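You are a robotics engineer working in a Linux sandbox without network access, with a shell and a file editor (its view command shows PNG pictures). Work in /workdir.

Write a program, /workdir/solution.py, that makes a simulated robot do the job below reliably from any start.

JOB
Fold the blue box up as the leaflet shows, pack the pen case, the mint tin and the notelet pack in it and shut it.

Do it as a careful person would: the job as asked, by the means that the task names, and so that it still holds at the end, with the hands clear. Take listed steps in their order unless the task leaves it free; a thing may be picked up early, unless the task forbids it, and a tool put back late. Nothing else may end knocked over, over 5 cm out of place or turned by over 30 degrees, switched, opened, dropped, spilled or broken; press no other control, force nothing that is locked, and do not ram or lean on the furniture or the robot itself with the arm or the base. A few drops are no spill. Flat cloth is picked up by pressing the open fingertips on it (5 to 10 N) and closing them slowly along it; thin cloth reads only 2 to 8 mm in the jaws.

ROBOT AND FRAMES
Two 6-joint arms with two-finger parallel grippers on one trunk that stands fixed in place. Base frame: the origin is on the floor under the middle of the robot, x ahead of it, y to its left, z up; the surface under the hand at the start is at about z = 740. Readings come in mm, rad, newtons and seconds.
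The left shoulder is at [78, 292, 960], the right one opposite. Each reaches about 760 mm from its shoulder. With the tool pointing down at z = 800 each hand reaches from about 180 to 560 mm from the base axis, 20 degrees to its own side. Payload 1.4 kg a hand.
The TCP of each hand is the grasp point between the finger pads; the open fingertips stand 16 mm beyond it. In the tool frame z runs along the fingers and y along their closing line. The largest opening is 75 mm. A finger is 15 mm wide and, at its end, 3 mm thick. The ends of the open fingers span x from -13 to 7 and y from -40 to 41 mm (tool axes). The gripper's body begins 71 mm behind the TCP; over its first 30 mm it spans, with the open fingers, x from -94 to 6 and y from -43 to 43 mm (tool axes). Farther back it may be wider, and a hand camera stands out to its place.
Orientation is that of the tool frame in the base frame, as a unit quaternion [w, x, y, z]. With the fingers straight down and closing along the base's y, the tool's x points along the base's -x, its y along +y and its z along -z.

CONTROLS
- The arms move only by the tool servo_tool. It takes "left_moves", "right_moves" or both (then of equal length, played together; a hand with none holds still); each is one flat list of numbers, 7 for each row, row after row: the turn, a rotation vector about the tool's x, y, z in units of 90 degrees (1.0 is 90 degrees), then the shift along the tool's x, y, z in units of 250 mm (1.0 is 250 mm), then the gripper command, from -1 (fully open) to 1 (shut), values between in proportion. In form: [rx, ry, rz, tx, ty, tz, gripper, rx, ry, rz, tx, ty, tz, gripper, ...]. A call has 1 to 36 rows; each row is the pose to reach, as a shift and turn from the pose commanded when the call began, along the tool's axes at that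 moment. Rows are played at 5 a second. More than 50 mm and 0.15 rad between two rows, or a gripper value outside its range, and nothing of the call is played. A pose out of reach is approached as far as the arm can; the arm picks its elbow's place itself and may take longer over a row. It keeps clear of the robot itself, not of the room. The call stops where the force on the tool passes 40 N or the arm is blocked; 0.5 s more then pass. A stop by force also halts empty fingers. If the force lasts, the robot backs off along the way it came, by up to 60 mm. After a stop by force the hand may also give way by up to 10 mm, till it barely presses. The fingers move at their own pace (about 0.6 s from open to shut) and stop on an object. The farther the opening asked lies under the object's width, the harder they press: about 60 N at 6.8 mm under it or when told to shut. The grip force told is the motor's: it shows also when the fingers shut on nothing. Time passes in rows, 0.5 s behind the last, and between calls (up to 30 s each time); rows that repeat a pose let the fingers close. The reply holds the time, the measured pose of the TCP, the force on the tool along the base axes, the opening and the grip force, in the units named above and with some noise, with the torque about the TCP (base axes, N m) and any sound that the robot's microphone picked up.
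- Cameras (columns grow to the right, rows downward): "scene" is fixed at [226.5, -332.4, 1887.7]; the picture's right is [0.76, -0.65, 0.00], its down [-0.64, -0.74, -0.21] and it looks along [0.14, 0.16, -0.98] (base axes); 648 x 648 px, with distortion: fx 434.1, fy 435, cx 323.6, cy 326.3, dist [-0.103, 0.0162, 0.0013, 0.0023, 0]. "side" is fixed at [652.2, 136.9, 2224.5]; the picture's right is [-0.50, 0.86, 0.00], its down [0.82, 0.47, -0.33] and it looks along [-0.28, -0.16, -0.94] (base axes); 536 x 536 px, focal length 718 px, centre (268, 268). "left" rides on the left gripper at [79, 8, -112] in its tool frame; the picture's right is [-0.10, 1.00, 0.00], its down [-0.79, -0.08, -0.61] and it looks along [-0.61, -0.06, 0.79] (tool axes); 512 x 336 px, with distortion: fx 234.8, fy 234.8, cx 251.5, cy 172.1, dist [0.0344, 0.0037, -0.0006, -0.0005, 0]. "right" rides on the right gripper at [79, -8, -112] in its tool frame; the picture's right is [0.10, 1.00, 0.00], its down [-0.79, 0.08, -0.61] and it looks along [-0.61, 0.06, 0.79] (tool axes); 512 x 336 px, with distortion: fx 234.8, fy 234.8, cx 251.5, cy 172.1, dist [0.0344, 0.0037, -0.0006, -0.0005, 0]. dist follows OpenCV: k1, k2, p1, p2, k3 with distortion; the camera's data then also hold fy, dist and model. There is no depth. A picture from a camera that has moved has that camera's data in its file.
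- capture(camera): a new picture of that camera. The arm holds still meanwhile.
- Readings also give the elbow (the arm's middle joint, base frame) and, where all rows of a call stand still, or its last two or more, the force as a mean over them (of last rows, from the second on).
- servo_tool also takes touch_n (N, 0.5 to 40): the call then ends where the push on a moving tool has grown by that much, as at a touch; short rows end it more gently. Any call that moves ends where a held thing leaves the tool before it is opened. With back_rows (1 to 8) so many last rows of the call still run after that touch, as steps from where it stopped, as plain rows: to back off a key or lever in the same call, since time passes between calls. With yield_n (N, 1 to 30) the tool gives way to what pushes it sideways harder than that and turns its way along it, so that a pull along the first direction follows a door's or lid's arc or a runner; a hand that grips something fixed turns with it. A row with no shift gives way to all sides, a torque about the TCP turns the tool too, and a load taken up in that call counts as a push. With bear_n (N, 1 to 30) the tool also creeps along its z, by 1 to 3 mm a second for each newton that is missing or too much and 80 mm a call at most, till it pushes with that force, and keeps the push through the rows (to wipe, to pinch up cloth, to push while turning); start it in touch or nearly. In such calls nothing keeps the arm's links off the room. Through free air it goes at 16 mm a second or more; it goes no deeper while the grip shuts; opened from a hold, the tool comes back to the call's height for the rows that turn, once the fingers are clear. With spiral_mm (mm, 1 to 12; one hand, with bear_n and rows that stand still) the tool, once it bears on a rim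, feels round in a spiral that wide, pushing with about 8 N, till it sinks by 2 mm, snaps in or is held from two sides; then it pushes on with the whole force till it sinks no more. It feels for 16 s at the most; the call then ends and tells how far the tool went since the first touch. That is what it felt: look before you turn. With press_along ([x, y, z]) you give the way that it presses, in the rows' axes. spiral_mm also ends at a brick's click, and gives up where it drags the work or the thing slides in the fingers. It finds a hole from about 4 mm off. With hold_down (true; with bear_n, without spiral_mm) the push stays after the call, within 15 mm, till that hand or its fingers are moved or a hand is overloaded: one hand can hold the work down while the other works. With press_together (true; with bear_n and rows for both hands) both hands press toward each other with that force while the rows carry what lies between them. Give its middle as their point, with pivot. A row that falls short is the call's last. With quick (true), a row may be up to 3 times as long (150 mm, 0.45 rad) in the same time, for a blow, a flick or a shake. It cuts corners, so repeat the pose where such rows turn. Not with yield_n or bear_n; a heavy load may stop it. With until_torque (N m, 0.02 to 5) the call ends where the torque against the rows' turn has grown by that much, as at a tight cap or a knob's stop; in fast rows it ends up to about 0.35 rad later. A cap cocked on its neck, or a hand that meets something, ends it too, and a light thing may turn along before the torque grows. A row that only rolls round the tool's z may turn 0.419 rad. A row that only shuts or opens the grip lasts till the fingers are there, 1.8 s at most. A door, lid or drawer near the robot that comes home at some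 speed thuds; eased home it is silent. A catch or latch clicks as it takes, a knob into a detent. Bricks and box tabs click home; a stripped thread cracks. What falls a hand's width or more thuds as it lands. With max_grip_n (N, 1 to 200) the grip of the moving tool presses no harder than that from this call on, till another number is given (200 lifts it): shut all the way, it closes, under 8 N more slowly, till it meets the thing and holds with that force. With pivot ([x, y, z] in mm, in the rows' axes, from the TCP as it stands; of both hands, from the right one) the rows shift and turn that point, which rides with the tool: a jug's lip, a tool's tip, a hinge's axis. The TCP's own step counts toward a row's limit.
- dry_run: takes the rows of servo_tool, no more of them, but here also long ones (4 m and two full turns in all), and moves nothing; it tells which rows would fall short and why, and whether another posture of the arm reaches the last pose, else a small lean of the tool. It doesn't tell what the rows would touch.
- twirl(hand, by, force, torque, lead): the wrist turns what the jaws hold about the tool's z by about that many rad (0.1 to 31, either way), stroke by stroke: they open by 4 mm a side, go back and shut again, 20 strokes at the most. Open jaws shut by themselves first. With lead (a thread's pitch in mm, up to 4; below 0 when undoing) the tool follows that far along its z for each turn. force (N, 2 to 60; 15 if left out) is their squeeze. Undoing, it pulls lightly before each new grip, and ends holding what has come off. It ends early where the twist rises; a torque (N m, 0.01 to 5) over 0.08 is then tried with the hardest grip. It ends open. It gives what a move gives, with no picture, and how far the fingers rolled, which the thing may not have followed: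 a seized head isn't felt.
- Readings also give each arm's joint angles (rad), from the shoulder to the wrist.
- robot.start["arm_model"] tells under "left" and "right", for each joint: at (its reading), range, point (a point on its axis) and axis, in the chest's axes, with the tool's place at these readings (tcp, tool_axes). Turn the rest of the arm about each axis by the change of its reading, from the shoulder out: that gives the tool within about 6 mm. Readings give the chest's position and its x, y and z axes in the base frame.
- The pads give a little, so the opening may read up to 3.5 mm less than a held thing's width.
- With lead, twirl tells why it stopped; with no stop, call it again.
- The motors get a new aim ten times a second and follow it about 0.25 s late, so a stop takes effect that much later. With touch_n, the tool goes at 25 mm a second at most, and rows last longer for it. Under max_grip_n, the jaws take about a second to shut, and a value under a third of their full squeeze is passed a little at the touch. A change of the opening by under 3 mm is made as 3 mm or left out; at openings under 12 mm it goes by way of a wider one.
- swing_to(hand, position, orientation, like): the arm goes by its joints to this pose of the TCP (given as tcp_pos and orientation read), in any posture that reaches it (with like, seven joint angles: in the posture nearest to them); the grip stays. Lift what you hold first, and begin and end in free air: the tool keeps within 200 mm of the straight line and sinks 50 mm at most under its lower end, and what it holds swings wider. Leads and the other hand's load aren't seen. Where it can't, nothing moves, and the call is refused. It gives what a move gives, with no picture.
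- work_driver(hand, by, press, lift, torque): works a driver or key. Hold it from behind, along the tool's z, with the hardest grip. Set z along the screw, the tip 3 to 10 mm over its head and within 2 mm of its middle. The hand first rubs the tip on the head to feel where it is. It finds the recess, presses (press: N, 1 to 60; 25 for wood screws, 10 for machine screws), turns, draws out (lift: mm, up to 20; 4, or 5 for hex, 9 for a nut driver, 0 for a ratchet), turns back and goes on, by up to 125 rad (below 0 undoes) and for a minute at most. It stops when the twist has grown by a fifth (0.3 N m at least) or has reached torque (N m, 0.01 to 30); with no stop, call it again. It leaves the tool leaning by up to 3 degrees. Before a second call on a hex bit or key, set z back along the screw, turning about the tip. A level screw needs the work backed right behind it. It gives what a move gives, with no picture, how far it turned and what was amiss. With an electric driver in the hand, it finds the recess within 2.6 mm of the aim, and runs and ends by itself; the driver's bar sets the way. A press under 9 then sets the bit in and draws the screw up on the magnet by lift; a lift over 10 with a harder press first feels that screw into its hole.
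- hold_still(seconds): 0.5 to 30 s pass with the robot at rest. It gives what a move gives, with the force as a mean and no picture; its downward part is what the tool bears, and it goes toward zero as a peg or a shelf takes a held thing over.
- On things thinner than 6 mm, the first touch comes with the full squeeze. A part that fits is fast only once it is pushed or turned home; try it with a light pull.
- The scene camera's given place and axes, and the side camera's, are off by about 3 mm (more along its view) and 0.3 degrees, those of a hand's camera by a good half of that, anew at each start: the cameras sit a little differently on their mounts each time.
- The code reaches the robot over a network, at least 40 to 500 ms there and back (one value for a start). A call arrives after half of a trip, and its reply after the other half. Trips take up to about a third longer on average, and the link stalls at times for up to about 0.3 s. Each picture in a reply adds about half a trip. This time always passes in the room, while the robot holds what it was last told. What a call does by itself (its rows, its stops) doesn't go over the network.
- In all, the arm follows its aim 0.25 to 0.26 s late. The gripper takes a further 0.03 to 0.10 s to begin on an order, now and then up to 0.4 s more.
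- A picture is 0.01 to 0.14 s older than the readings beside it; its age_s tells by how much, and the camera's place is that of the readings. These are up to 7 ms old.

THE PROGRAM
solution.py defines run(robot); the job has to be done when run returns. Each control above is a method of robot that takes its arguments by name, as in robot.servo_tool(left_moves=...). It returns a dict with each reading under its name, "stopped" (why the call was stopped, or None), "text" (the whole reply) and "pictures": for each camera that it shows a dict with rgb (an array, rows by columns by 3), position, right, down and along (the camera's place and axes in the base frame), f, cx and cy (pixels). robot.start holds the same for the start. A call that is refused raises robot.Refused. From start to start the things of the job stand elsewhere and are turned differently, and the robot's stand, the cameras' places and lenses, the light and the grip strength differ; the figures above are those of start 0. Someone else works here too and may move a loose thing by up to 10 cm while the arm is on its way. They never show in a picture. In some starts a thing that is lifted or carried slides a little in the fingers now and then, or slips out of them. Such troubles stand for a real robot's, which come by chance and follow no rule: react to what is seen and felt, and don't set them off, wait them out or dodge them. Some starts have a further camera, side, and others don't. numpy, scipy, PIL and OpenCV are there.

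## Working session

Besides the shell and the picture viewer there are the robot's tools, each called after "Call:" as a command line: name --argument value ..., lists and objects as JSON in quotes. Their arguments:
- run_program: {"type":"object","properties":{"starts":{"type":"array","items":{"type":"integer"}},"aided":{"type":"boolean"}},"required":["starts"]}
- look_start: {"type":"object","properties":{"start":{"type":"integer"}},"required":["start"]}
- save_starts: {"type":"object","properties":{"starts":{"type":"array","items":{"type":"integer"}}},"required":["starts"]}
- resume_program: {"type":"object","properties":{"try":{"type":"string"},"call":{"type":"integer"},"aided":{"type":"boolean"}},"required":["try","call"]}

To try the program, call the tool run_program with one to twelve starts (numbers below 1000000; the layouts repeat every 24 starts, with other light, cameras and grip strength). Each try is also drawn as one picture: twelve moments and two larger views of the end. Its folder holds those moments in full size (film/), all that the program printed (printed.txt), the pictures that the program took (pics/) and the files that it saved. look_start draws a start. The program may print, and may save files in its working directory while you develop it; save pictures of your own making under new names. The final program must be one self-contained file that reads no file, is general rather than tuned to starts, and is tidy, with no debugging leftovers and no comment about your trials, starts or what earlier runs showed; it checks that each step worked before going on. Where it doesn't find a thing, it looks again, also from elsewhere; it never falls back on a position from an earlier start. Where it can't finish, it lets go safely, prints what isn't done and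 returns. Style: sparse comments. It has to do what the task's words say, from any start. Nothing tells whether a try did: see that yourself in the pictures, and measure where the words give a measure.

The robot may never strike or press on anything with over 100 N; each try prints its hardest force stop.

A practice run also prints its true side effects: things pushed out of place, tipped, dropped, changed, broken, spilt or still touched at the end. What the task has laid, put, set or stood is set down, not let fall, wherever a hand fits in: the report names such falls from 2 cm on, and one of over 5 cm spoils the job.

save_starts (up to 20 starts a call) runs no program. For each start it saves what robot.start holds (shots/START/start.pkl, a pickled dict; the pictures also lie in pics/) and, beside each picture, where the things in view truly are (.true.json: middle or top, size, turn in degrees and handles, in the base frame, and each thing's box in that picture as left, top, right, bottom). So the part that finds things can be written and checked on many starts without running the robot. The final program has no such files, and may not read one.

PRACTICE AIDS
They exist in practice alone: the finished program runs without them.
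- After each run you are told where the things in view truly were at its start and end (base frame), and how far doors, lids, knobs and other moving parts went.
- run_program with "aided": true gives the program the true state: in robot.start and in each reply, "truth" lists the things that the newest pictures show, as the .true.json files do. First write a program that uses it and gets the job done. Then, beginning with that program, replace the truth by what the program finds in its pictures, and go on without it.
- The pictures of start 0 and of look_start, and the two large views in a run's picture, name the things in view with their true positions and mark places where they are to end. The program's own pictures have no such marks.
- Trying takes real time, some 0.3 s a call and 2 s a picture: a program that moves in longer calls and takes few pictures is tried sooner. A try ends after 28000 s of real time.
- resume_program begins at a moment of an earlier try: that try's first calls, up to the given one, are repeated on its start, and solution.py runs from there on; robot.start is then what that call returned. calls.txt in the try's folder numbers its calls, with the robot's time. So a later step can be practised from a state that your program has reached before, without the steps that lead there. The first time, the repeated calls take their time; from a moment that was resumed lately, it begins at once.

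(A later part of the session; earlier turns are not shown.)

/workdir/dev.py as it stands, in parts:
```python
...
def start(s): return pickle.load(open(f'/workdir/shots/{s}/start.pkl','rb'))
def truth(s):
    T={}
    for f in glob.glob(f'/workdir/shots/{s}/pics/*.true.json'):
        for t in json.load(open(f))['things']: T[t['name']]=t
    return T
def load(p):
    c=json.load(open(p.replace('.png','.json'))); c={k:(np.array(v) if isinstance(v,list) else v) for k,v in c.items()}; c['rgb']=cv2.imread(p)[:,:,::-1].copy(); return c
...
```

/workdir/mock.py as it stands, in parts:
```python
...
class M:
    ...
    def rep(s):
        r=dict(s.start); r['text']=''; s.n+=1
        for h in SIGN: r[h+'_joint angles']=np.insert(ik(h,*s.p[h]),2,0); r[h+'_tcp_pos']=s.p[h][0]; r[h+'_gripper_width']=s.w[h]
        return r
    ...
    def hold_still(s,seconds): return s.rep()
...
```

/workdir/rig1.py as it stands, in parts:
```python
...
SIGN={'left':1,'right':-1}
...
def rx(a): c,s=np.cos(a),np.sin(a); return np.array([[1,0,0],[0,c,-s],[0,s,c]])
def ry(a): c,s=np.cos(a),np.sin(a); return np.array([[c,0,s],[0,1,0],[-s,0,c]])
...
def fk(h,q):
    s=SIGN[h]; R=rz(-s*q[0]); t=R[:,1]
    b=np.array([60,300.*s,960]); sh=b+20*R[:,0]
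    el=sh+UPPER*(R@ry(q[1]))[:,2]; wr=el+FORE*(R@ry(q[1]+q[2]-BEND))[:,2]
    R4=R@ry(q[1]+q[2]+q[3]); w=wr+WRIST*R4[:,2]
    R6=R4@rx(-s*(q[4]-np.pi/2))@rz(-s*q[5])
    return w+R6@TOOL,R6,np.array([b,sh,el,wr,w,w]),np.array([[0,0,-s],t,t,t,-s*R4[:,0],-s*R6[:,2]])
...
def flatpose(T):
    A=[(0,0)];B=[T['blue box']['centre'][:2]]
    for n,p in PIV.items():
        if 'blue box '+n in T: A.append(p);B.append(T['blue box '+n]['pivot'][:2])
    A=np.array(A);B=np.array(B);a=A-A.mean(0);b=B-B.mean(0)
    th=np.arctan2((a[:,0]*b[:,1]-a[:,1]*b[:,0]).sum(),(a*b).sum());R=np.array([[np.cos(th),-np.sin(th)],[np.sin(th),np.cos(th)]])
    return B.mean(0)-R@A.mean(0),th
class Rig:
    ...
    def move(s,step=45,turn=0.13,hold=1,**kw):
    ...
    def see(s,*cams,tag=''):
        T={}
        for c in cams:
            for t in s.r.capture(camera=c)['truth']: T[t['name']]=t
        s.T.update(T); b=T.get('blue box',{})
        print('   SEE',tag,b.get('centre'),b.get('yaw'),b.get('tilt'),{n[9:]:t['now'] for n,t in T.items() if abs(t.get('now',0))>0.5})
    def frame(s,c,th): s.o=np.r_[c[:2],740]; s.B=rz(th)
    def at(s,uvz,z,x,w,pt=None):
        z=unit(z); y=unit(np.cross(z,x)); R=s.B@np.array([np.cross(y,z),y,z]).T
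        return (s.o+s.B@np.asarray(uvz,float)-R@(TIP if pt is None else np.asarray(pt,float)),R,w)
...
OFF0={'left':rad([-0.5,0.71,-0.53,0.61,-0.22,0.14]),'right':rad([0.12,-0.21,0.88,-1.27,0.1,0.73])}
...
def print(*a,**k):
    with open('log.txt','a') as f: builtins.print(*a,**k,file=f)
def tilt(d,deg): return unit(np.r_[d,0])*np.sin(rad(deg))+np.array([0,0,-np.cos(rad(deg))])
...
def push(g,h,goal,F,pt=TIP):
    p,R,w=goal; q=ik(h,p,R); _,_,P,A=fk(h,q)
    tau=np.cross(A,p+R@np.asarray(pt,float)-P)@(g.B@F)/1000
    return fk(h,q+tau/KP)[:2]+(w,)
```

```bash
cd /workdir && cat e4.py && cat e5.py && cat dev.py && cat mock.py && cat flat.py
```

```text
OFF9={'left':rad([0.11,0.35,-0.15,0.54,1.48,1.72]),'right':rad([0.03,1.61,-2.16,2.61,0.68,-2.75])}
def run(robot):
    g=Rig(robot,OFF9); at=g.at; D=[0,0,-1]
    g.frame([0,0],0)
    # look at the left fingers with the right camera
    g.move(right=at([400,-110,210],tilt([0,1],25),[0,1,0],75),left=at([400,160,150],tilt([0,-1],20),[-1,0,0],40))
    for x in([-1,0,0.3],[-1,0,-1],[0,0,-1]):
        g.move(left=at([400,-95,135],tilt([0,-1],80),x,40)); robot.capture(camera='right'); print('view',g.pose('left'),g.pose('right'))
    g.move(left=at([400,160,150],tilt([0,-1],20),[-1,0,0],0),right=at([350,-330,200],D,[-1,0,0],0))
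    g.frame([262,100],0); prof={}
    for name,x,pt in(('outer',[0,1,0],[0,0,16]),('-x',[-1,0,0],[0,0,16])):
        g.move(left=at([-25,0,40],D,x,0)); g.move(left=at([-45,0,-50],D,x,0),step=10); P=[]
        u=-45
        for k in range(20):
            u+=4; g.move(left=at([u,0,-50],D,x,0),hold=0); p,R=g.pose('left'); t=p+R@TIP-g.o
            if u-t[0]>9: break
        for z in list(range(-50,-14,5))+list(np.arange(-14,12,1.5)):
            g.move(left=at([t[0]+9,0,z],D,x,0),hold=0); p,R=g.pose('left'); t=p+R@TIP-g.o; P.append(R.T@(g.o+[0,t[1],0]-p))
            if t[0]>8: break
        print(name,np.array(P).T); g.move(left=at([-10,0,40],D,x,0))
    c,th=flatpose({t['name']:t for t in robot.start['truth']}); g.frame(c,th)
    H=lambda z:at([30,60,z],tilt([0.3,-1],25),[0,1,0],70)
    H=lambda z:at([10,80,z],tilt([1,0],30),[-1,0,0],70)
    g.move(left=H(40)); g.move(left=H(-1),step=10); g.move(left=push(g,'left',H(2),[0,0,-8]),step=6)
    W=[]
    for t in np.linspace(0,1,12):
        g.frame(c+(np.array([365,-70])-c)*t,th*(1-t)); W.append(push(g,'left',H(2),[0,0,-8]))
    g.move(left=W); g.rep('left'); g.T={}; g.see('scene'); g.move(left=H(30))
    g.T={}; g.see('scene'); g.frame(*flatpose(g.T))
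    g.move(left=H(-1),step=10); g.move(left=push(g,'left',H(2),[0,0,-20]),step=6); g.rep('left')
    xr=[0,-1,0]
    g.move(right=at([-158,-70,40],D,xr,0)); g.move(right=at([-158,-70,-15],D,xr,0),step=10); g.see('right','scene')
OFF9={'left':rad([0.11,0.35,-0.15,0.54,1.48,1.72]),'right':rad([0.03,1.61,-2.16,2.61,0.68,-2.75])}
def run(robot):
    g=Rig(robot,OFF9); at=g.at; D=[0,0,-1]
    e=pickle.load(open('/workdir/runs/010_start9/q.pkl','rb'))[-1]
    if not hasattr(type(robot),'rep'):
      for h in SIGN: g.raw[h]=fk(h,e[h][1])[:2]; g.cmd[h]=fk(h,e[h][1]+OFF9[h])[:2]
    g.frame([407,-89],rad(-5.6)); xr=[0,-1,0]
    H=lambda z,u=10:at([u,80,z],tilt([1,0],30),[-1,0,0],70)
    g.move(right=at([-158,-70,50],D,xr,0))
    g.move(left=H(2),step=15); g.move(left=H(30))
    z=tilt([1,0.8],38)
    g.move(right=at([-156,-70,30],z,xr,0))
    H=lambda z:at([-25,-10,z],tilt([0,-1],35),[0,1,0],70)
    g.move(left=H(30)); g.move(left=H(-2),step=10); g.move(left=push(g,'left',H(2),[0,0,-20]),step=10); g.rep('left')
    g.move(right=at([-156,-70,-13],z,xr,0),step=10)
    for u,zz in((-140,-11),(-135,0),(-130,12),(-122,24),(-115,30),(-140,12),(-105,34),(-135,18),(-90,34),(-130,22),(-75,32),(-120,25),(-60,28),(-115,25)):
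        g.move(right=at([u,-70,zz],z,xr,0),step=6,hold=2); g.rep('right',(u,zz)); g.see('right')
    robot.hold_still(seconds=25); g.see('right','scene')
import pickle, json, glob, numpy as np, cv2
def project(c,P):
    d=np.asarray(P,float)-c['position']
    z=d@np.asarray(c['along']); x=d@np.asarray(c['right'])/z; y=d@np.asarray(c['down'])/z
    if c.get('dist') is not None:
        k1,k2,p1,p2,k3=c['dist']; r=x*x+y*y; g=1+r*(k1+r*(k2+r*k3))
        x,y=x*g+2*p1*x*y+p2*(r+2*x*x), y*g+p1*(r+2*y*y)+2*p2*x*y
    return np.stack([c['f']*x+c['cx'],c.get('fy',c['f'])*y+c['cy']],-1)
def ray(c,p):
    K=np.array([[c['f'],0,c['cx']],[0,c.get('fy',c['f']),c['cy']],[0,0,1]])
    q=cv2.undistortPoints(np.array(p,float).reshape(-1,1,2),K,np.array(c.get('dist',np.zeros(5)),float)).reshape(2)
    d=q[0]*np.array(c['right'])+q[1]*np.array(c['down'])+np.array(c['along']); return d/np.linalg.norm(d)
def tri(obs):
    A=np.zeros((3,3));b=np.zeros(3)
    for c,p in obs:
        d=ray(c,p);M=np.eye(3)-np.outer(d,d);A+=M;b+=M@c['position']
    return np.linalg.solve(A,b)
def start(s): return pickle.load(open(f'/workdir/shots/{s}/start.pkl','rb'))
def truth(s):
    T={}
    for f in glob.glob(f'/workdir/shots/{s}/pics/*.true.json'):
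        for t in json.load(open(f))['things']: T[t['name']]=t
    return T
def load(p):
    c=json.load(open(p.replace('.png','.json'))); c={k:(np.array(v) if isinstance(v,list) else v) for k,v in c.items()}; c['rgb']=cv2.imread(p)[:,:,::-1].copy(); return c
def rect(c,o,u,v,w,h):
    i,j=np.meshgrid(np.arange(w),np.arange(h))
    P=np.asarray(o,float)+i[...,None]*np.asarray(u,float)+j[...,None]*np.asarray(v,float)
    m=project(c,P).astype(np.float32)
    return cv2.remap(c['rgb'],m[...,0],m[...,1],cv2.INTER_CUBIC)
PIV={'back wall':(0,91.6),'front wall':(0,-91.6),'inner wall':(0,-146.5),'left back ear':(-121.2,88.3),'left front ear':(-121.2,-88.3),'left lid wing':(-92.1,226.3),'left side':(-96.5,0),'lid':(0,139.6),'lid flap':(0,312.7),'right back ear':(121.2,88.3),'right front ear':(121.2,-88.3),'right lid wing':(92.1,226.3),'right side':(96.5,0),'wall top':(0,-139.6)}
def flatpose(T):
    A=[(0,0)];B=[T['blue box']['centre'][:2]]
    for n,p in PIV.items():
        if 'blue box '+n in T: A.append(p);B.append(T['blue box '+n]['pivot'][:2])
    A=np.array(A);B=np.array(B);a=A-A.mean(0);b=B-B.mean(0)
    th=np.arctan2((a[:,0]*b[:,1]-a[:,1]*b[:,0]).sum(),(a*b).sum());R=np.array([[np.cos(th),-np.sin(th)],[np.sin(th),np.cos(th)]])
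    return B.mean(0)-R@A.mean(0),th
import sys,runpy,os,numpy as np,dev,rig1
from rig1 import fk,ik,rotv,joints,SIGN
class M:
    Refused=RuntimeError
    def __init__(s,n):
        s.start=dev.start(n); s.start['truth']=list(dev.truth(n).values())
        s.p={h:fk(h,joints(s.start,h))[:2] for h in SIGN}; s.w={h:75 for h in SIGN}; s.n=0
    def rep(s):
        r=dict(s.start); r['text']=''; s.n+=1
        for h in SIGN: r[h+'_joint angles']=np.insert(ik(h,*s.p[h]),2,0); r[h+'_tcp_pos']=s.p[h][0]; r[h+'_gripper_width']=s.w[h]
        return r
    def servo_tool(s,**k):
        for h in SIGN:
            if h+'_moves' in k:
                m=np.reshape(k[h+'_moves'],(-1,7)); p,R=s.p[h]; r=m[-1]
                d=np.diff(np.r_[np.zeros((1,7)),m],axis=0); assert np.linalg.norm(d[:,3:6],axis=1).max()<0.2 and len(m)<=36
                s.p[h]=(p+R@r[3:6]*250,R@rotv(r[:3]*np.pi/2)); s.w[h]=(1-r[6])*37.5
        return s.rep()
    def capture(s,camera): return s.start
    def hold_still(s,seconds): return s.rep()
m=M(int(sys.argv[1])); src=os.path.abspath('solution.py'); os.makedirs('/tmp/mock',exist_ok=True); os.chdir('/tmp/mock')
if os.path.exists('log.txt'): os.remove('log.txt')
runpy.run_path(src)['run'](m); print('mock ok',m.n)
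from l0 import *; from dev import *
from scipy.optimize import least_squares
from scipy.spatial import cKDTree
from scipy.ndimage import map_coordinates
HALF=[(0,-193.3),(36.5,-193.3),(37.5,-196.5),(69.5,-196.5),(70.5,-193.3),(90.5,-193.3),(94,-146.5),(94,-139.6),(96.8,-139.6),(96.8,-88.3),(99.6,-88.3),(99.6,-148.3),(132.5,-148.3),(142.8,-128),(142.8,-88.3),(144.5,-88.3),(144.5,88.3),(142.8,88.3),(142.8,125),(132.5,143.7),(99.6,143.7),(99.6,88.3),(96.5,88.3),(96.5,139.6),(92.1,139.6),(92.1,147),(100,148.5),(108,154),(117,164),(125,177),(132,190),(132,291),(92.1,306),(92.1,312.7),(87,312.7),(75,352.7),(0,352.7)]
SLOT=[(34.5,-87.5),(34.5,-82.5),(72.5,-82.5),(72.5,-87.5),(34.5,-87.5)]
def outline():
    P=[];N=[]
    for poly in(HALF,SLOT):
        for a,b in zip(poly,poly[1:]):
            a=np.array(a);b=np.array(b);L=np.linalg.norm(b-a);n=int(L*2)+1
            for t in (np.arange(n)+.5)/n: P.append(a+(b-a)*t);N.append([(b-a)[1]/L,-(b-a)[0]/L])
    P=np.array(P);N=np.array(N);return np.r_[P,P*[-1,1]],np.r_[N,N*[-1,1]]
OP,ON=outline();TREE=cKDTree(OP)
def edgepts(rgb):
    f=cv2.GaussianBlur(rgb.astype(np.float32),(0,0),0.8)
    b=(f[...,2]-f[...,0])/(f[...,2]+f[...,0]+10)
    m=(b>0.14).astype(np.uint8)
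    cs=[c[:,0] for c in cv2.findContours(m,cv2.RETR_LIST,cv2.CHAIN_APPROX_NONE)[0] if len(c)>20]
    p=np.concatenate(cs).astype(float)
    r=f[...,0];gx=cv2.Sobel(r,-1,1,0);gy=cv2.Sobel(r,-1,0,1)
    S=lambda im,q:map_coordinates(im,[q[...,1],q[...,0]],order=1,mode='nearest')
    n=np.c_[S(gx,p),S(gy,p)];n/=np.linalg.norm(n,axis=1)[:,None]+1e-6
    o=S(r,p+n*3);i=S(r,p-n*3)
    H,W=r.shape
    k=(o>1.9*i)&(o>60)&(S(b,p-n*3)>0.2)&(p[:,0]>3)&(p[:,1]>3)&(p[:,0]<W-4)&(p[:,1]<H-4)
    p=p[k];n=n[k];t=np.arange(-3,3.1,.5);pr=S(r,p[:,None]+n[:,None]*t[:,None]);d=np.clip(np.diff(pr,axis=1),0,None)**2
    return p+n*((d*(t[1:]-.25)).sum(1)/(d.sum(1)+1e-9))[:,None]
def undist(c,p):
    K=np.array([[c['f'],0,c['cx']],[0,c.get('fy',c['f']),c['cy']],[0,0,1]])
    q=cv2.undistortPoints(p.reshape(-1,1,2),K,np.array(c.get('dist',np.zeros(5)),float)).reshape(-1,2);return np.c_[q,np.ones(len(q))]
def fitcam(c,bc,th,off=0):
    p=edgepts(c['rgb'])[::2];q=undist(c,p+off);R0=Rot.from_matrix(np.array([c['right'],c['down'],c['along']]).T).as_matrix();B=rz(th)
    piv=R0@[0,0,137.]
    def pts(x):
        D=rotv(x[3:]/200);R=D@R0;o=c['position']+piv-D@piv+x[:3]
        d=q@R.T@B;ob=(o-np.r_[bc,0])@B
        t=(741.5-ob[2])/np.minimum(d[:,2],-0.05);return ob+d*t[:,None],d,t,o,R
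    def res(x,i=None):
        P,d,t,_,_=pts(x)
        if i is None: i=TREE.query(P[:,:2])[1]
        return (((P[:,:2]-OP[i])*ON[i]).sum(1)-1.4*np.abs((d[:,:2]*ON[i]).sum(1)/d[:,2]))*150/np.maximum(t,150)
    x=np.zeros(6)
    for sc in [10]*4+[4]*4+[1.5]*4+[.6]*3:
        P=pts(x)[0];ds,i=TREE.query(P[:,:2]);k=ds<sc*5+3
        s=least_squares(lambda x:np.r_[res(x,i)[k],x*0.03*sc],x,loss='cauchy',f_scale=sc,max_nfev=4);x=s.x
    r=res(x);sd=np.sqrt(np.diag(np.linalg.inv(s.jac.T@s.jac)))
    fitcam.H=s.jac.T@s.jac;return x,pts(x),r,sd
if __name__=='__main__':
    np.set_printoptions(precision=1,suppress=True,linewidth=200)
    out=[];allp=[]
    for s in(0,13,9):
        bc,th=flatpose(truth(s))
        for h,cmd,r in pickle.load(open(f'runs/004_start{s}/log.pkl','rb'))[1:]:
            try: x,P,res,sd=fitcam(r['pictures'][h],bc,th)
            except Exception as e: print(e);continue
            c=r['pictures'][h];Rc=Rot.from_matrix(np.array([c['right'],c['down'],c['along']]).T).as_matrix()
            st=start(s);c0=st['pictures'][h];m=st['arm_model'][h];p0,R0=fk(h,np.delete(m['at'],2))[:2]
            Rt=Rc@(R0.T@Rot.from_matrix(np.array([c0['right'],c0['down'],c0['along']]).T).as_matrix()).T;pt=c['position']-Rt@R0.T@(c0['position']-p0)
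            r[h+'_tcp_pos']=pt;q=ik(h,pt,Rt)
            if 0: print(h[0],'err',x[:3],np.degrees(x[3:]/200),'med %.2f in %.2f sd %.1f'%(np.median(abs(res)),(abs(res)<1).mean(),sd.max()),'trk',np.array(r[h+'_tcp_pos'])-cmd[0],np.degrees(q-ik(h,*cmd)))
            out.append(dict(x=x,H=fitcam.H,s=s,h=h,q=q,o=P[3],R=P[4],sd=sd,inl=(abs(res)<1).mean(),cmd=cmd,r={k:v for k,v in r.items() if k!='pictures'},cam={k:v for k,v in r['pictures'][h].items() if k!='rgb'}))
            if (abs(res)<1).mean()>.7:
                i=TREE.query(P[0][:,:2])[1];d=P[1];k=P[2]<230
                allp.append((P[0][:,:2]-ON[i]*1.4*np.abs((d[:,:2]*ON[i]).sum(1)/d[:,2])[:,None])[k])
    pickle.dump((out,np.concatenate(allp)),open('cal.pkl','wb'))
```

View /workdir/start0/pics/000_side.png

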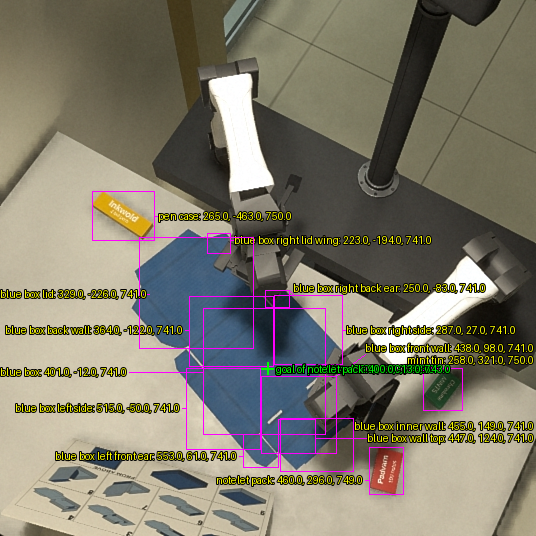

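```bash
cd /workdir && python3 -c "
import dev,json
T=dev.truth(0)
for n,t in T.items(): print(json.dumps(t))
" ; ls v runs; cat runs/010_start9/calls.txt | tail -20; ls runs/011* runs/012*; cat runs/012*/log.txt
```

```text
{"name": "blue box", "centre": [401.0, -12.0, 741.0], "size": [193.0, 183.0, 3.0], "yaw": 161.0, "tilt": 0, "foot_top_z": [740.0, 743.0], "box": [38, 5, 208, 169]}
{"name": "pen case", "centre": [265.0, -463.0, 750.0], "size": [140.0, 40.0, 20.0], "yaw": 86.0, "tilt": 0, "foot_top_z": [740.0, 760.0]}
{"name": "blue box inside", "top": [400.0, -13.0, 743.0], "size": [166.0, 146.0], "yaw": 161.0}
{"name": "mint tin", "centre": [258.0, 321.0, 750.0], "size": [75.0, 45.0, 20.0], "yaw": -10.0, "tilt": 0, "foot_top_z": [740.0, 760.0]}
{"name": "notelet pack", "centre": [460.0, 296.0, 749.0], "size": [80.0, 50.0, 19.0], "yaw": -165.0, "tilt": 0, "foot_top_z": [740.0, 759.0], "box": [326, 100, 371, 162]}
{"name": "blue box right front ear", "centre": [324.0, 138.0, 741.0], "handles": [[335.0, 158.0, 741.0]], "moves": "turns", "axis": [0.95, -0.32, 0.0], "pivot": [314.0, 110.0, 741.0], "now": -0.0, "shut_open": [90.0, 0.0], "box": [204, 8, 259, 64]}
{"name": "blue box wall top", "centre": [447.0, 124.0, 741.0], "moves": "turns", "axis": [0.95, -0.32, 0.0], "pivot": [445.0, 121.0, 741.0], "now": -0.0, "shut_open": [90.0, 0.0], "box": [221, 67, 250, 179]}
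{"name": "blue box inner wall", "centre": [455.0, 149.0, 741.0], "handles": [[460.0, 164.0, 741.0]], "moves": "turns", "axis": [0.95, -0.32, 0.0], "pivot": [448.0, 127.0, 741.0], "now": 0.0, "shut_open": [90.0, 0.0], "box": [225, 68, 283, 183]}
{"name": "blue box front wall", "centre": [438.0, 98.0, 741.0], "moves": "turns", "axis": [0.95, -0.32, 0.0], "pivot": [430.0, 75.0, 741.0], "now": -0.0, "shut_open": [90.0, 0.0], "box": [193, 53, 246, 180]}
{"name": "blue box right side", "centre": [287.0, 27.0, 741.0], "moves": "turns", "axis": [0.32, 0.95, 0.0], "pivot": [309.0, 19.0, 741.0], "now": 0.0, "shut_open": [90.0, 0.0], "box": [38, -5, 211, 53]}
{"name": "blue box right back ear", "centre": [250.0, -83.0, 741.0], "handles": [[247.0, -103.0, 741.0]], "moves": "turns", "axis": [-0.95, 0.32, 0.0], "pivot": [258.0, -57.0, 741.0], "now": 0.0, "shut_open": [90.0, 0.0], "box": [8, -7, 40, 3]}
{"name": "blue box back wall", "centre": [364.0, -122.0, 741.0], "moves": "turns", "axis": [-0.95, 0.32, 0.0], "pivot": [372.0, -99.0, 741.0], "now": -0.0, "shut_open": [90.0, 0.0], "box": [-16, -8, 77, 152]}
{"name": "blue box right lid wing", "centre": [223.0, -194.0, 741.0], "handles": [[207.0, -200.0, 741.0]], "moves": "turns", "axis": [0.32, 0.95, 0.0], "pivot": [242.0, -197.0, 741.0], "now": 0.0, "shut_open": [90.0, 0.0]}
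{"name": "blue box left front ear", "centre": [553.0, 61.0, 741.0], "handles": [[551.0, 86.0, 741.0]], "moves": "turns", "axis": [0.95, -0.32, 0.0], "pivot": [544.0, 33.0, 741.0], "now": -0.0, "shut_open": [90.0, 0.0], "box": [194, 175, 226, 196]}
{"name": "blue box lid", "centre": [329.0, -226.0, 741.0], "moves": "turns", "axis": [-0.95, 0.32, 0.0], "pivot": [356.0, -144.0, 741.0], "now": 0.0, "shut_open": [90.0, 0.0], "box": [-27, -9, 41, 144]}
{"name": "blue box left side", "centre": [515.0, -50.0, 741.0], "moves": "turns", "axis": [-0.32, -0.95, 0.0], "pivot": [492.0, -43.0, 741.0], "now": 0.0, "shut_open": [90.0, 0.0], "box": [79, 153, 167, 187]}
runs:
003_start20
004_start0
004_start13
004_start9
005_start0
006_start0
007_start0
008_start0
009_start9
010_start9
011_start9
012_start9
013_start12

v:
a.png
ov0.png
ov1.png
71 82.3 s servo_tool
72 83.2 s servo_tool
73 84.2 s servo_tool
74 85.1 s servo_tool
75 86.0 s servo_tool
76 86.9 s servo_tool
77 88.0 s servo_tool
78 90.3 s servo_tool
79 92.3 s servo_tool
80 95.0 s servo_tool
81 98.3 s servo_tool
82 98.5 s capture
83 99.9 s servo_tool
84 100.1 s capture
85 102.3 s servo_tool
86 106.9 s servo_tool
87 110.2 s servo_tool
88 112.3 s servo_tool
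89 112.5 s capture
90 112.8 s capture
runs/011_start9:
calls.txt
film
film.png
log.txt
pics
printed.txt
q.pkl
solution.py

runs/012_start9:
calls.txt
film
film.png
log.txt
pics
printed.txt
q.pkl
solution.py
!! ["right hand out of reach, approached as far as the arm can: row 5 (row 5: the arm would meet the robot's body; short by 3.0 mm and 0.07 rad)"]
 l tip [-28.3  -5.5   1.7] lag [ 53.3 -62.9  76.7] F [ 0.9 -0.3 22.8] w 70.2
!! ["right hand out of reach, approached as far as the arm can: row 1 (row 1: the arm would meet the robot's body; short by 9.0 mm and 0.035 rad)"]
!! ["right hand out of reach, approached as far as the arm can: row 1 (row 1: the arm would meet the robot's body; short by 3.0 mm and 0.017 rad)"]
(-140, -11) r tip [-155.7  -68.3   32.9] lag [0. 0. 0.] F [-0.9  0.4  2.8] w 0.0
   SEE  [408.0, -89.0, 741.0] -6.0 0 {}
!! ["right hand out of reach, approached as far as the arm can: row 1 (row 1: the arm would meet the robot's body; short by 5.0 mm and 0.017 rad)"]
(-135, 0) r tip [-156.   -67.8   33. ] lag [0. 0. 0.] F [-0.3  0.4  0.9] w 0.0
   SEE  [408.0, -89.0, 741.0] -6.0 0 {}
!! ["right hand out of reach, approached as far as the arm can: row 1 (row 1: the arm would meet the robot's body; short by 3.0 mm and 0.017 rad)"]
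(-130, 12) r tip [-154.8  -68.2   32.9] lag [0. 0. 0.] F [-0.9  0.2  1.3] w 0.0
   SEE  [408.0, -89.0, 741.0] -6.0 0 {}
(-122, 24) r tip [-120.6  -69.4   23.4] lag [ 1.3  0.6 -0.7] F [-0.3  1.1 -0.7] w 0.0
   SEE  [408.0, -89.0, 741.0] -6.0 0 {}
(-115, 30) r tip [-115.1  -70.9   27.6] lag [-0.1 -0.9 -2.4] F [-0.7  0.4 -0.8] w 0.0
   SEE  [408.0, -89.0, 741.0] -6.0 0 {}
!! ["right hand out of reach, approached as far as the arm can: row 6 (row 6: the arm would meet the robot's body; short by 5.0 mm and 0.0 rad)"]
(-140, 12) r tip [-134.9  -69.5   14.7] lag [0. 0. 0.] F [1.3 0.  1. ] w 0.0
   SEE  [408.0, -89.0, 741.0] -6.0 0 {}
(-105, 34) r tip [-105.9  -71.9   32.9] lag [-0.8 -1.9 -1. ] F [0. 1. 2.] w 0.0
   SEE  [408.0, -89.0, 741.0] -6.0 0 {}
(-135, 18) r tip [-136.3  -70.8   16.5] lag [-1.2 -0.8 -1.5] F [ 0.9 -0.2 -0.6] w 0.0
   SEE  [408.0, -89.0, 741.0] -6.0 0 {}
(-90, 34) r tip [-90.2 -71.2  32.1] lag [-0.3 -1.1 -1.9] F [-2.  -0.1  1. ] w 0.0
   SEE  [408.0, -89.0, 741.0] -6.0 0 {}
(-130, 22) r tip [-131.2  -70.7   21.4] lag [-1.2 -0.7 -0.5] F [0.9 0.4 0.1] w 0.0
   SEE  [408.0, -89.0, 741.0] -6.0 0 {}
(-75, 32) r tip [-77.5 -71.7  30.8] lag [-2.5 -1.6 -1.2] F [-0.2 -0.  -0.6] w 0.0
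   SEE  [408.0, -89.0, 741.0] -6.0 0 {}
(-120, 25) r tip [-120.6  -71.7   23.5] lag [-0.5 -1.7 -1.4] F [ 0.8  0.8 -0.5] w 0.0
   SEE  [408.0, -89.0, 741.0] -6.0 0 {}
(-60, 28) r tip [-62.1 -71.8  27. ] lag [-2.  -1.8 -1. ] F [-1.7 -0.6  1.1] w 0.0
   SEE  [408.0, -89.0, 741.0] -6.0 0 {}
(-115, 25) r tip [-115.8  -71.2   23.1] lag [-0.7 -1.1 -1.8] F [ 0.9 -0.2 -0.3] w 0.0
   SEE  [408.0, -89.0, 741.0] -6.0 0 {}
   SEE  [408.0, -89.0, 741.0] -6.0 0 {}
```

```bash
cd /workdir && cat runs/011_start9/log.txt | head -30; tail -22 runs/011_start9/solution.py
```

```text
0 l tip [-0.2 80.5  4.7] lag [ 33.9 -20.9  38. ] F [-1.  -0.5 12.8] w 70.2
   SEE  [407.0, -89.0, 741.0] -6.0 0 {}
-10 l tip [-2.1 79.   4.9] lag [ 40.9 -22.4  36.8] F [ 1.8 -0.8 10.7] w 70.2
   SEE  [407.0, -89.0, 741.0] -6.0 0 {}
-20 l tip [-3.1 79.   5.5] lag [ 48.9 -22.5  36. ] F [ 3.5 -2.3  8.5] w 70.2
   SEE  [407.0, -89.0, 741.0] -6.0 0 {}
   SEE  [407.0, -89.0, 741.0] -6.0 0 {}
[407.2 -88.9 740. ]
!! ["right hand out of reach, approached as far as the arm can: row 4 (row 4: the arm would meet the robot's body; short by 5.0 mm and 0.0 rad)"]
(-137, -12) r tip [-147.1  -74.3  -13.6] lag [-9.6 -4.1 -1.4] F [-6.4 -1.5  5.5] w 0.0
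   SEE  [408.0, -89.0, 741.0] -5.0 0 {}
(-135, 0) r tip [-146.7  -74.9   -8.9] lag [-11.1  -4.7  -8.6] F [-2.   0.8 -4.5] w 0.0
   SEE  [408.0, -89.0, 741.0] -5.0 0 {'left side': 4.5}
(-132, 10) r tip [-146.3  -74.7   -0.6] lag [-13.4  -4.6 -10.2] F [-2.4  0.4 -4.4] w 0.0
   SEE  [408.0, -89.0, 742.0] -5.0 0 {'left side': 9.8}
(-125, 20) r tip [-144.1  -78.1    6.4] lag [-17.9  -7.8 -13.1] F [-3.2  0.4 -5.1] w 0.0
   SEE  [409.0, -90.0, 743.0] -5.0 1 {'back wall': 0.9, 'left side': 11.5, 'right back ear': 0.9}
(-145, 20) r tip [-145.9  -72.4   17.8] lag [-0.8 -2.2 -2.2] F [ 0.7  0.6 -0.7] w 0.0
   SEE  [409.0, -90.0, 741.0] -5.0 0 {'right back ear': 0.8}
(-112, 25) r tip [-112.2  -72.3   23.7] lag [-0.3 -2.2 -1.3] F [-0.1  2.6 -1.6] w 0.0
   SEE  [409.0, -90.0, 741.0] -5.0 0 {'right back ear': 0.8}
(-140, 25) r tip [-138.9  -69.7   23. ] lag [ 1.1  0.3 -2.1] F [ 0.9 -0.1 -1. ] w 0.0
   SEE  [409.0, -90.0, 741.0] -5.0 0 {'right back ear': 0.8}
(-100, 25) r tip [-101.6  -72.4   22.9] lag [-1.6 -2.2 -2.1] F [-0.9 -1.3  1.3] w 0.0
   SEE  [409.0, -90.0, 741.0] -5.0 0 {'right back ear': 0.8}
(-130, 25) r tip [-128.8  -68.9   22.4] lag [ 1.2  1.2 -2.6] F [ 0.7  0.8 -1.5] w 0.0
   SEE  [409.0, -90.0, 741.0] -5.0 0 {'right back ear': 0.8}
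(-88, 25) r tip [-90.2 -70.8  23.6] lag [-2.2 -0.7 -1.4] F [-1.  -1.   0.9] w 0.0
   SEE  [409.0, -90.0, 741.0] -5.0 0 {'right back ear': 0.8}
(-125, 25) r tip [-124.4  -69.2   21.5] lag [ 0.6  0.9 -3.5] F [ 2.5  0.2 -2. ] w 0.0
def push(g,h,goal,F,pt=TIP):
    p,R,w=goal; q=ik(h,p,R); _,_,P,A=fk(h,q)
    tau=np.cross(A,p+R@np.asarray(pt,float)-P)@(g.B@F)/1000
    return fk(h,q+tau/KP)[:2]+(w,)
OFF9={'left':rad([0.11,0.35,-0.15,0.54,1.48,1.72]),'right':rad([0.03,1.61,-2.16,2.61,0.68,-2.75])}
def run(robot):
    g=Rig(robot,OFF9); at=g.at; D=[0,0,-1]
    e=pickle.load(open('/workdir/runs/010_start9/q.pkl','rb'))[-1]
    if not hasattr(type(robot),'rep'):
      for h in SIGN: g.raw[h]=fk(h,e[h][1])[:2]; g.cmd[h]=fk(h,e[h][1]+OFF9[h])[:2]
    g.frame([407,-89],rad(-5.6)); xr=[0,-1,0]
    H=lambda z,u=10:at([u,80,z],tilt([1,0],30),[-1,0,0],70)
    g.move(right=at([-158,-70,50],D,xr,0))
    g.move(left=push(g,'left',H(2),[0,0,-10]),step=10)
    for u in(0,-10,-20): g.move(left=push(g,'left',H(2,u),[0,0,-10]),step=10); g.rep('left',u); g.see('left')
    g.move(left=push(g,'left',H(2,-8),[0,0,-20]),step=10)
    g.T={}; g.see('scene','right'); g.frame(*flatpose(g.T)); print(g.o)
    z=tilt([1,0],25)
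    g.move(right=at([-153,-70,30],z,xr,0));g.move(right=at([-153,-70,-15],z,xr,0),step=10)
    for u,zz in((-137,-12),(-135,0),(-132,10),(-125,20),(-145,20),(-112,25),(-140,25),(-100,25),(-130,25),(-88,25),(-125,25),(-75,22),(-125,25)):
        g.move(right=at([u,-70,zz],z,xr,0),step=6,hold=2); g.rep('right',(u,zz)); g.see('right')
    robot.hold_still(seconds=25); g.see('right','scene')
```

View /workdir/runs/012_start9/film.png

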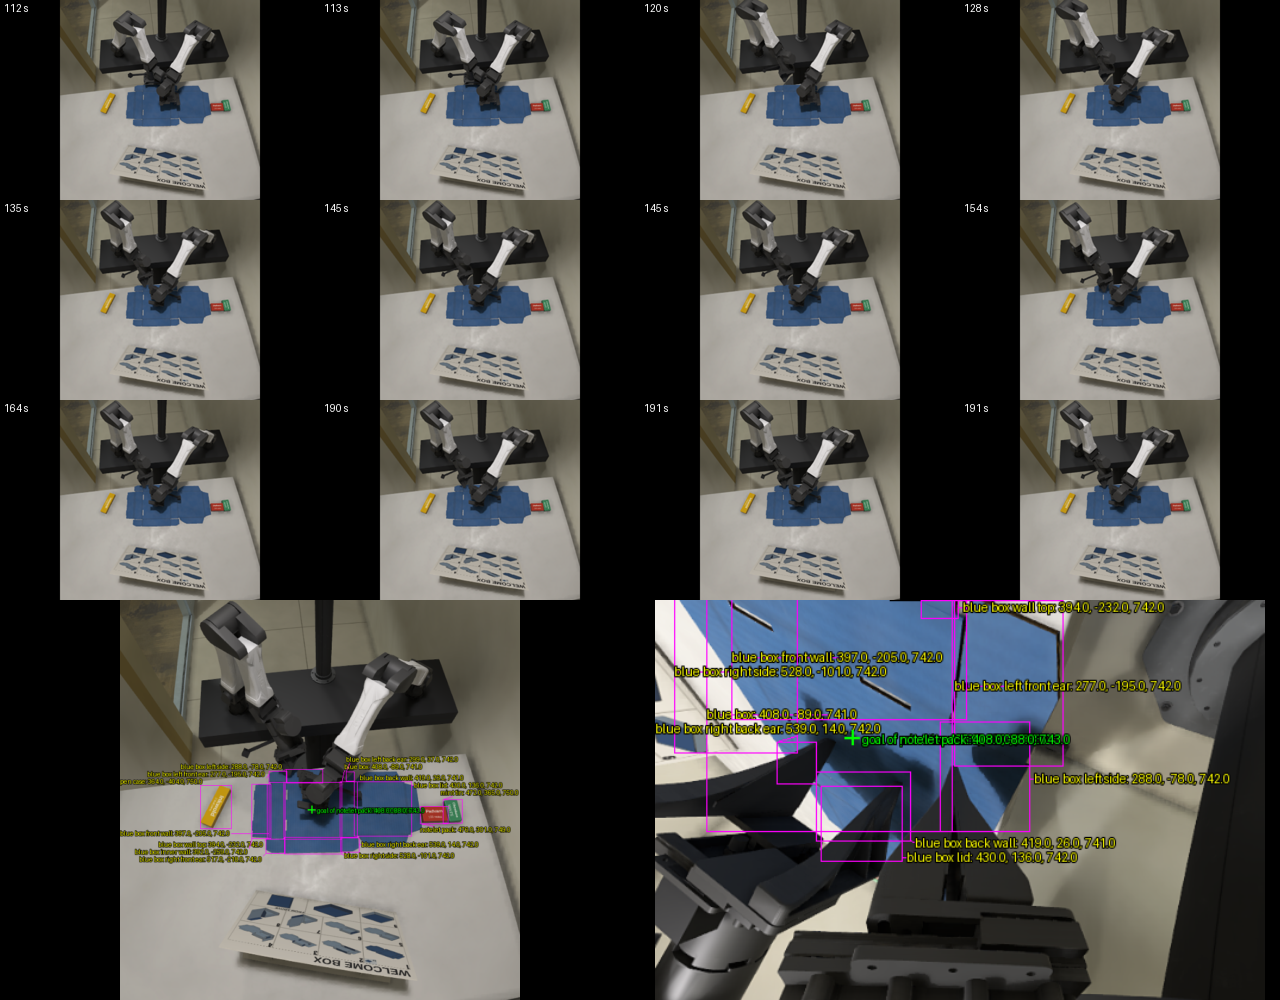

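```bash
cd /workdir && cat > e7.py <<'EOF'
OFF9={'left':rad([0.11,0.35,-0.15,0.54,1.48,1.72]),'right':rad([0.03,1.61,-2.16,2.61,0.68,-2.75])}
def run(robot):
    g=Rig(robot,OFF9); at=g.at; D=[0,0,-1]
    e=pickle.load(open('/workdir/runs/010_start9/q.pkl','rb'))[-1]
    if not hasattr(type(robot),'rep'):
      for h in SIGN: g.raw[h]=fk(h,e[h][1])[:2]; g.cmd[h]=fk(h,e[h][1]+OFF9[h])[:2]
    g.frame([407,-89],rad(-5.6)); xr=[0,-1,0]
    H=lambda z,u=10:at([u,80,z],tilt([1,0],30),[-1,0,0],70)
    g.move(right=at([-158,-70,50],D,xr,0))
    g.move(left=H(2),step=15); g.move(left=H(30))
    z=tilt([1,0.9],29)
    g.move(right=at([-156,-60,30],z,xr,0))
    H=lambda z:at([-25,-10,z],tilt([0,-1],35),[0,1,0],70)
    g.move(left=H(30)); g.move(left=H(-2),step=10); g.move(left=push(g,'left',H(2),[0,0,-25]),step=10); g.rep('left')
    g.move(right=at([-153,-60,-13],z,xr,0),step=10)
    for u,zz in((-130,-11),(-125,0),(-118,12),(-110,24),(-105,34),(-100,36),(-140,16),(-95,36),(-135,18),(-80,34),(-130,22),(-65,32),(-120,25),(-50,28),(-115,25)):
        g.move(right=at([u,-60,zz],z,xr,0),step=6,hold=2); g.rep('right',(u,zz)); g.see('right')
    robot.hold_still(seconds=25); g.see('right','scene')
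EOF
cat rig1.py e7.py > solution.py && python3 mock.py 9
```

```text
mock ok 24
```

Call:
resume_program --try "010_start9" --call 90 --aided true

```text
start 9: the program ran to its end; ended at 199 s after 41 calls; force stops 2, the hardest at 50 N; side effects: welcome is still touched; picture: runs/014_start9/film.png
truly, at the start (base frame, mm): blue box middle [490.0, -140.0, 741.0], turned -8.0 degrees; pen case middle [364.0, -404.0, 750.0], turned -27.0 degrees; blue box inside top [491.0, -139.0, 743.0], turned -8.0 degrees; mint tin middle [471.0, 363.0, 750.0], turned 0.0 degrees; notelet pack middle [483.0, 280.0, 749.0], turned 98.0 degrees; blue box left side middle [371.0, -124.0, 741.0], turned to 0.0 degrees (shut 90.0, open 0.0); blue box left lid wing middle [412.0, 102.0, 741.0], turned to 0.0 degrees (shut 90.0, open 0.0); blue box left back ear middle [387.0, -10.0, 741.0], turned to 0.0 degrees (shut 90.0, open 0.0); blue box left front ear middle [355.0, -241.0, 741.0], turned to -0.0 degrees (shut 90.0, open 0.0); blue box front wall middle [475.0, -255.0, 741.0], turned to -0.0 degrees (shut 90.0, open 0.0); blue box back wall middle [506.0, -26.0, 741.0], turned to -0.0 degrees (shut 90.0, open 0.0); blue box lid middle [521.0, 84.0, 741.0], turned to 0.0 degrees (shut 90.0, open 0.0); blue box wall top middle [471.0, -282.0, 741.0], turned to -0.0 degrees (shut 90.0, open 0.0); blue box inner wall middle [467.0, -309.0, 741.0], turned to 0.0 degrees (shut 90.0, open 0.0); blue box lid flap middle [535.0, 189.0, 741.0], turned to 0.0 degrees (shut 90.0, open 0.0); blue box right side middle [610.0, -157.0, 741.0], turned to 0.0 degrees (shut 90.0, open 0.0)
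truly, at the end (base frame, mm): blue box middle [420.0, -87.0, 741.0], turned -4.0 degrees; pen case middle [364.0, -404.0, 750.0], turned -27.0 degrees; blue box inside top [420.0, -85.0, 743.0], turned -4.0 degrees; mint tin middle [472.0, 368.0, 750.0], turned -4.0 degrees; notelet pack middle [477.0, 305.0, 749.0], turned 86.0 degrees; blue box left front ear middle [292.0, -196.0, 742.0], turned to 1.2 degrees (shut 90.0, open 0.0); blue box left side middle [300.0, -79.0, 742.0], turned to 0.0 degrees (shut 90.0, open 0.0); blue box back wall middle [428.0, 29.0, 741.0], turned to 0.0 degrees (shut 90.0, open 0.0); blue box front wall middle [412.0, -202.0, 742.0], turned to 0.1 degrees (shut 90.0, open 0.0); blue box right side middle [540.0, -95.0, 742.0], turned to 0.0 degrees (shut 90.0, open 0.0); blue box left back ear middle [308.0, 36.0, 742.0], turned to 0.4 degrees (shut 90.0, open 0.0); blue box wall top middle [410.0, -230.0, 742.0], turned to -0.0 degrees (shut 90.0, open 0.0); blue box inner wall middle [408.0, -256.0, 742.0], turned to -0.0 degrees (shut 90.0, open 0.0); blue box right back ear middle [548.0, 20.0, 742.0], turned to 0.1 degrees (shut 90.0, open 0.0); blue box right front ear middle [532.0, -212.0, 742.0], turned to 0.1 degrees (shut 90.0, open 0.0); blue box lid middle [435.0, 139.0, 741.0], turned to -0.0 degrees (shut 90.0, open 0.0)
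truly, parts that move: blue box left side turns from 90 (shut) to 0 (open) degrees: 0 at the start, -0.1 to 0.1 on the way, 0 at the end; blue box left lid wing turns from 90 (shut) to 0 (open) degrees: 0 at the start, 0 to 0.1 on the way, 0.1 at the end; blue box left back ear turns from 90 (shut) to 0 (open) degrees: 0 at the start, 0 to 0.4 on the way, 0.4 at the end; blue box left front ear turns from 90 (shut) to 0 (open) degrees: -0 at the start, -0 to 2.1 on the way, 1.2 at the end; blue box front wall turns from 90 (shut) to 0 (open) degrees: -0 at the start, -0 to 0.1 on the way, 0.1 at the end; blue box back wall turns from 90 (shut) to 0 (open) degrees: -0 at the start, -0.1 to 0.1 on the way, 0 at the end; blue box lid turns from 90 (shut) to 0 (open) degrees: 0 at the start, 0 to 0.1 on the way, -0 at the end; blue box wall top turns from 90 (shut) to 0 (open) degrees: -0 at the start, -0 to -0 on the way, -0 at the end
```

```bash
cd /workdir && cat $(ls -d runs/* | tail -1)/log.txt
```

```text
 l tip [-30.6  -3.5  -2.2] lag [ 66.9 -79.1  87.5] F [-1.5  1.  26. ] w 70.2
!! ["right hand out of reach, approached as far as the arm can: row 1 (row 1: the arm would meet the robot's body; short by 3.0 mm and 0.0 rad)"]
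!! ['stopped in row 8 (right hand): the force on the tool passed its limit at 50 N (the readings are from after the stop); the commanded pose is now the measured one']
(-130, -11) r tip [-140.9  -62.     8.3] lag [0. 0. 0.] F [-0.6 -0.4  2.5] w 0.0
   SEE  [408.0, -90.0, 741.0] -6.0 0 {'left front ear': 0.9}
!! ['stopped in row 6 (right hand): the force on the tool passed its limit at 41 N (the readings are from after the stop); the commanded pose is now the measured one']
(-125, 0) r tip [-135.6  -60.4    7. ] lag [0. 0. 0.] F [-1.4 -0.8  3.4] w 0.0
   SEE  [413.0, -87.0, 742.0] -5.0 0 {'left front ear': 1.4}
(-118, 12) r tip [-118.9  -61.2   11.9] lag [-0.8 -1.2 -0. ] F [-1.5 -0.4  0.8] w 0.0
   SEE  [414.0, -87.0, 742.0] -5.0 0 {'left front ear': 1.4}
(-110, 24) r tip [-112.9  -63.7   21.2] lag [-2.8 -3.6 -2.7] F [ 0.2  1.  -1.2] w 0.0
   SEE  [414.0, -87.0, 742.0] -5.0 0 {'left front ear': 1.4}
(-105, 34) r tip [-108.   -62.6   31.1] lag [-2.8 -2.5 -2.8] F [-0.4  1.2 -1.4] w 0.0
   SEE  [414.0, -87.0, 742.0] -5.0 0 {'left front ear': 1.4}
(-100, 36) r tip [-102.4  -62.7   34.2] lag [-2.3 -2.7 -1.7] F [-1.2 -0.8 -0.7] w 0.0
   SEE  [414.0, -87.0, 742.0] -5.0 0 {'left front ear': 1.4}
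(-140, 16) r tip [-140.9  -60.7   16.5] lag [-0.8 -0.7  0.5] F [1.  0.5 1.4] w 0.0
   SEE  [414.0, -87.0, 742.0] -5.0 0 {'left front ear': 1.4}
(-95, 36) r tip [-97.5 -62.5  33.1] lag [-2.5 -2.4 -2.8] F [-1.5 -0.9  0.5] w 0.0
   SEE  [414.0, -87.0, 742.0] -5.0 0 {'left front ear': 1.3}
(-135, 18) r tip [-135.2  -61.8   16.4] lag [-0.  -1.8 -1.5] F [ 0.7 -0.3  0.5] w 0.0
   SEE  [414.0, -87.0, 742.0] -5.0 0 {'left front ear': 1.3}
(-80, 34) r tip [-83.1 -62.   32.8] lag [-3.2 -2.  -1.2] F [-1.1 -0.2 -0.5] w 0.0
   SEE  [414.0, -87.0, 742.0] -5.0 0 {'left front ear': 1.3}
(-130, 22) r tip [-131.1  -60.8   20.4] lag [-1.  -0.8 -1.6] F [ 0.8  1.2 -0.6] w 0.0
   SEE  [414.0, -87.0, 742.0] -5.0 0 {'left front ear': 1.3}
(-65, 32) r tip [-73.2 -61.9  29.9] lag [-7.9 -1.9 -2. ] F [-3.6 -1.3  1.5] w 0.0
   SEE  [415.0, -87.0, 741.0] -5.0 0 {'left front ear': 1.3}
(-120, 25) r tip [-121.5  -62.6   23.5] lag [-1.4 -2.5 -1.4] F [ 1.4  0.9 -1.9] w 0.0
   SEE  [415.0, -87.0, 741.0] -5.0 0 {'left front ear': 1.3}
(-50, 28) r tip [-65.1 -59.4  24.6] lag [-14.3   0.4  -3.2] F [-7.3 -0.7  2.8] w 0.4
   SEE  [422.0, -85.0, 741.0] -4.0 0 {'left front ear': 1.2}
(-115, 25) r tip [-115.7  -62.6   22.9] lag [-0.6 -2.6 -2. ] F [ 0.3  0.9 -1.2] w 0.0
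   SEE  [420.0, -87.0, 741.0] -4.0 0 {'left front ear': 1.2}
   SEE  [420.0, -87.0, 741.0] -4.0 0 {'left front ear': 1.2}
```

```bash
cd /workdir && cat > e8.py <<'EOF'
def run(robot):
    g=Rig(robot,OFF0); at=g.at; D=[0,0,-1]
    g.frame([0,0],0)
    g.move(left=at([300,380,200],D,[-1,0,0],70))
    c,th=flatpose({t['name']:t for t in robot.start['truth']}); g.frame(c,th)
    h='right'
    for s,grip in((1,12),(-1,12)):
        name='blue box %s side'%('right' if s>0 else 'left')
        d=14; v=30; A=np.array([s*(96.5-d),v,3.]); lean=rad(17 if s>0 else 25)
        def pose(phi,w,dz=0,F=0,share=1,cmd=None):
            Rb=ry(-s*rad(phi))@rx(-lean)@np.array([[0,1,0],[1,0,0],[0,0,-1.]]).T
            pa=np.array([6,-s*w/2,16.]); R=g.B@Rb
            goal=(g.o+g.B@(A+[0,0,dz])-R@pa,R,w if cmd is None else cmd)
            return push(g,h,goal,[0,0,-F],pa*[1,2*share-1,1]) if F else goal
        g.move(right=pose(-2.4,70,40),max_grip_n=200); g.move(right=pose(-2.4,70,6),step=15); g.move(right=pose(-2.4,70,-2),step=5)
        g.move(right=pose(-2.4,70,0,20,0.8),step=10); g.rep(h,'pressed'); g.see(h)
        g.move(right=pose(-2.4,62,0,20,0.9,0),step=50,hold=4,max_grip_n=grip); g.rep(h,'shut'); print(g.last[h+'_gripper_force']); g.see(h)
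        for t in(5,10,20,30,45,60):
            e=np.array([d+48*np.cos(rad(t))+1*np.sin(rad(t)),48*np.sin(rad(t))-1.5-1*np.cos(rad(t))])
            phi=np.degrees(np.arctan2(e[1],e[0])); w=np.linalg.norm(e)
            g.move(right=pose(phi,w,0,20,1.2,0),turn=0.06); g.rep(h,(t,round(w,1))); g.see(h)
            if g.last[h+'_gripper_width']<w-12: break
        g.move(right=pose(phi,72,0,5,1),hold=3); g.see(h)
        g.move(right=pose(phi,72,50)); g.see(h,'scene')
EOF
cat rig1.py e8.py > solution.py && python3 mock.py 0
```

```text
mock ok 17
```

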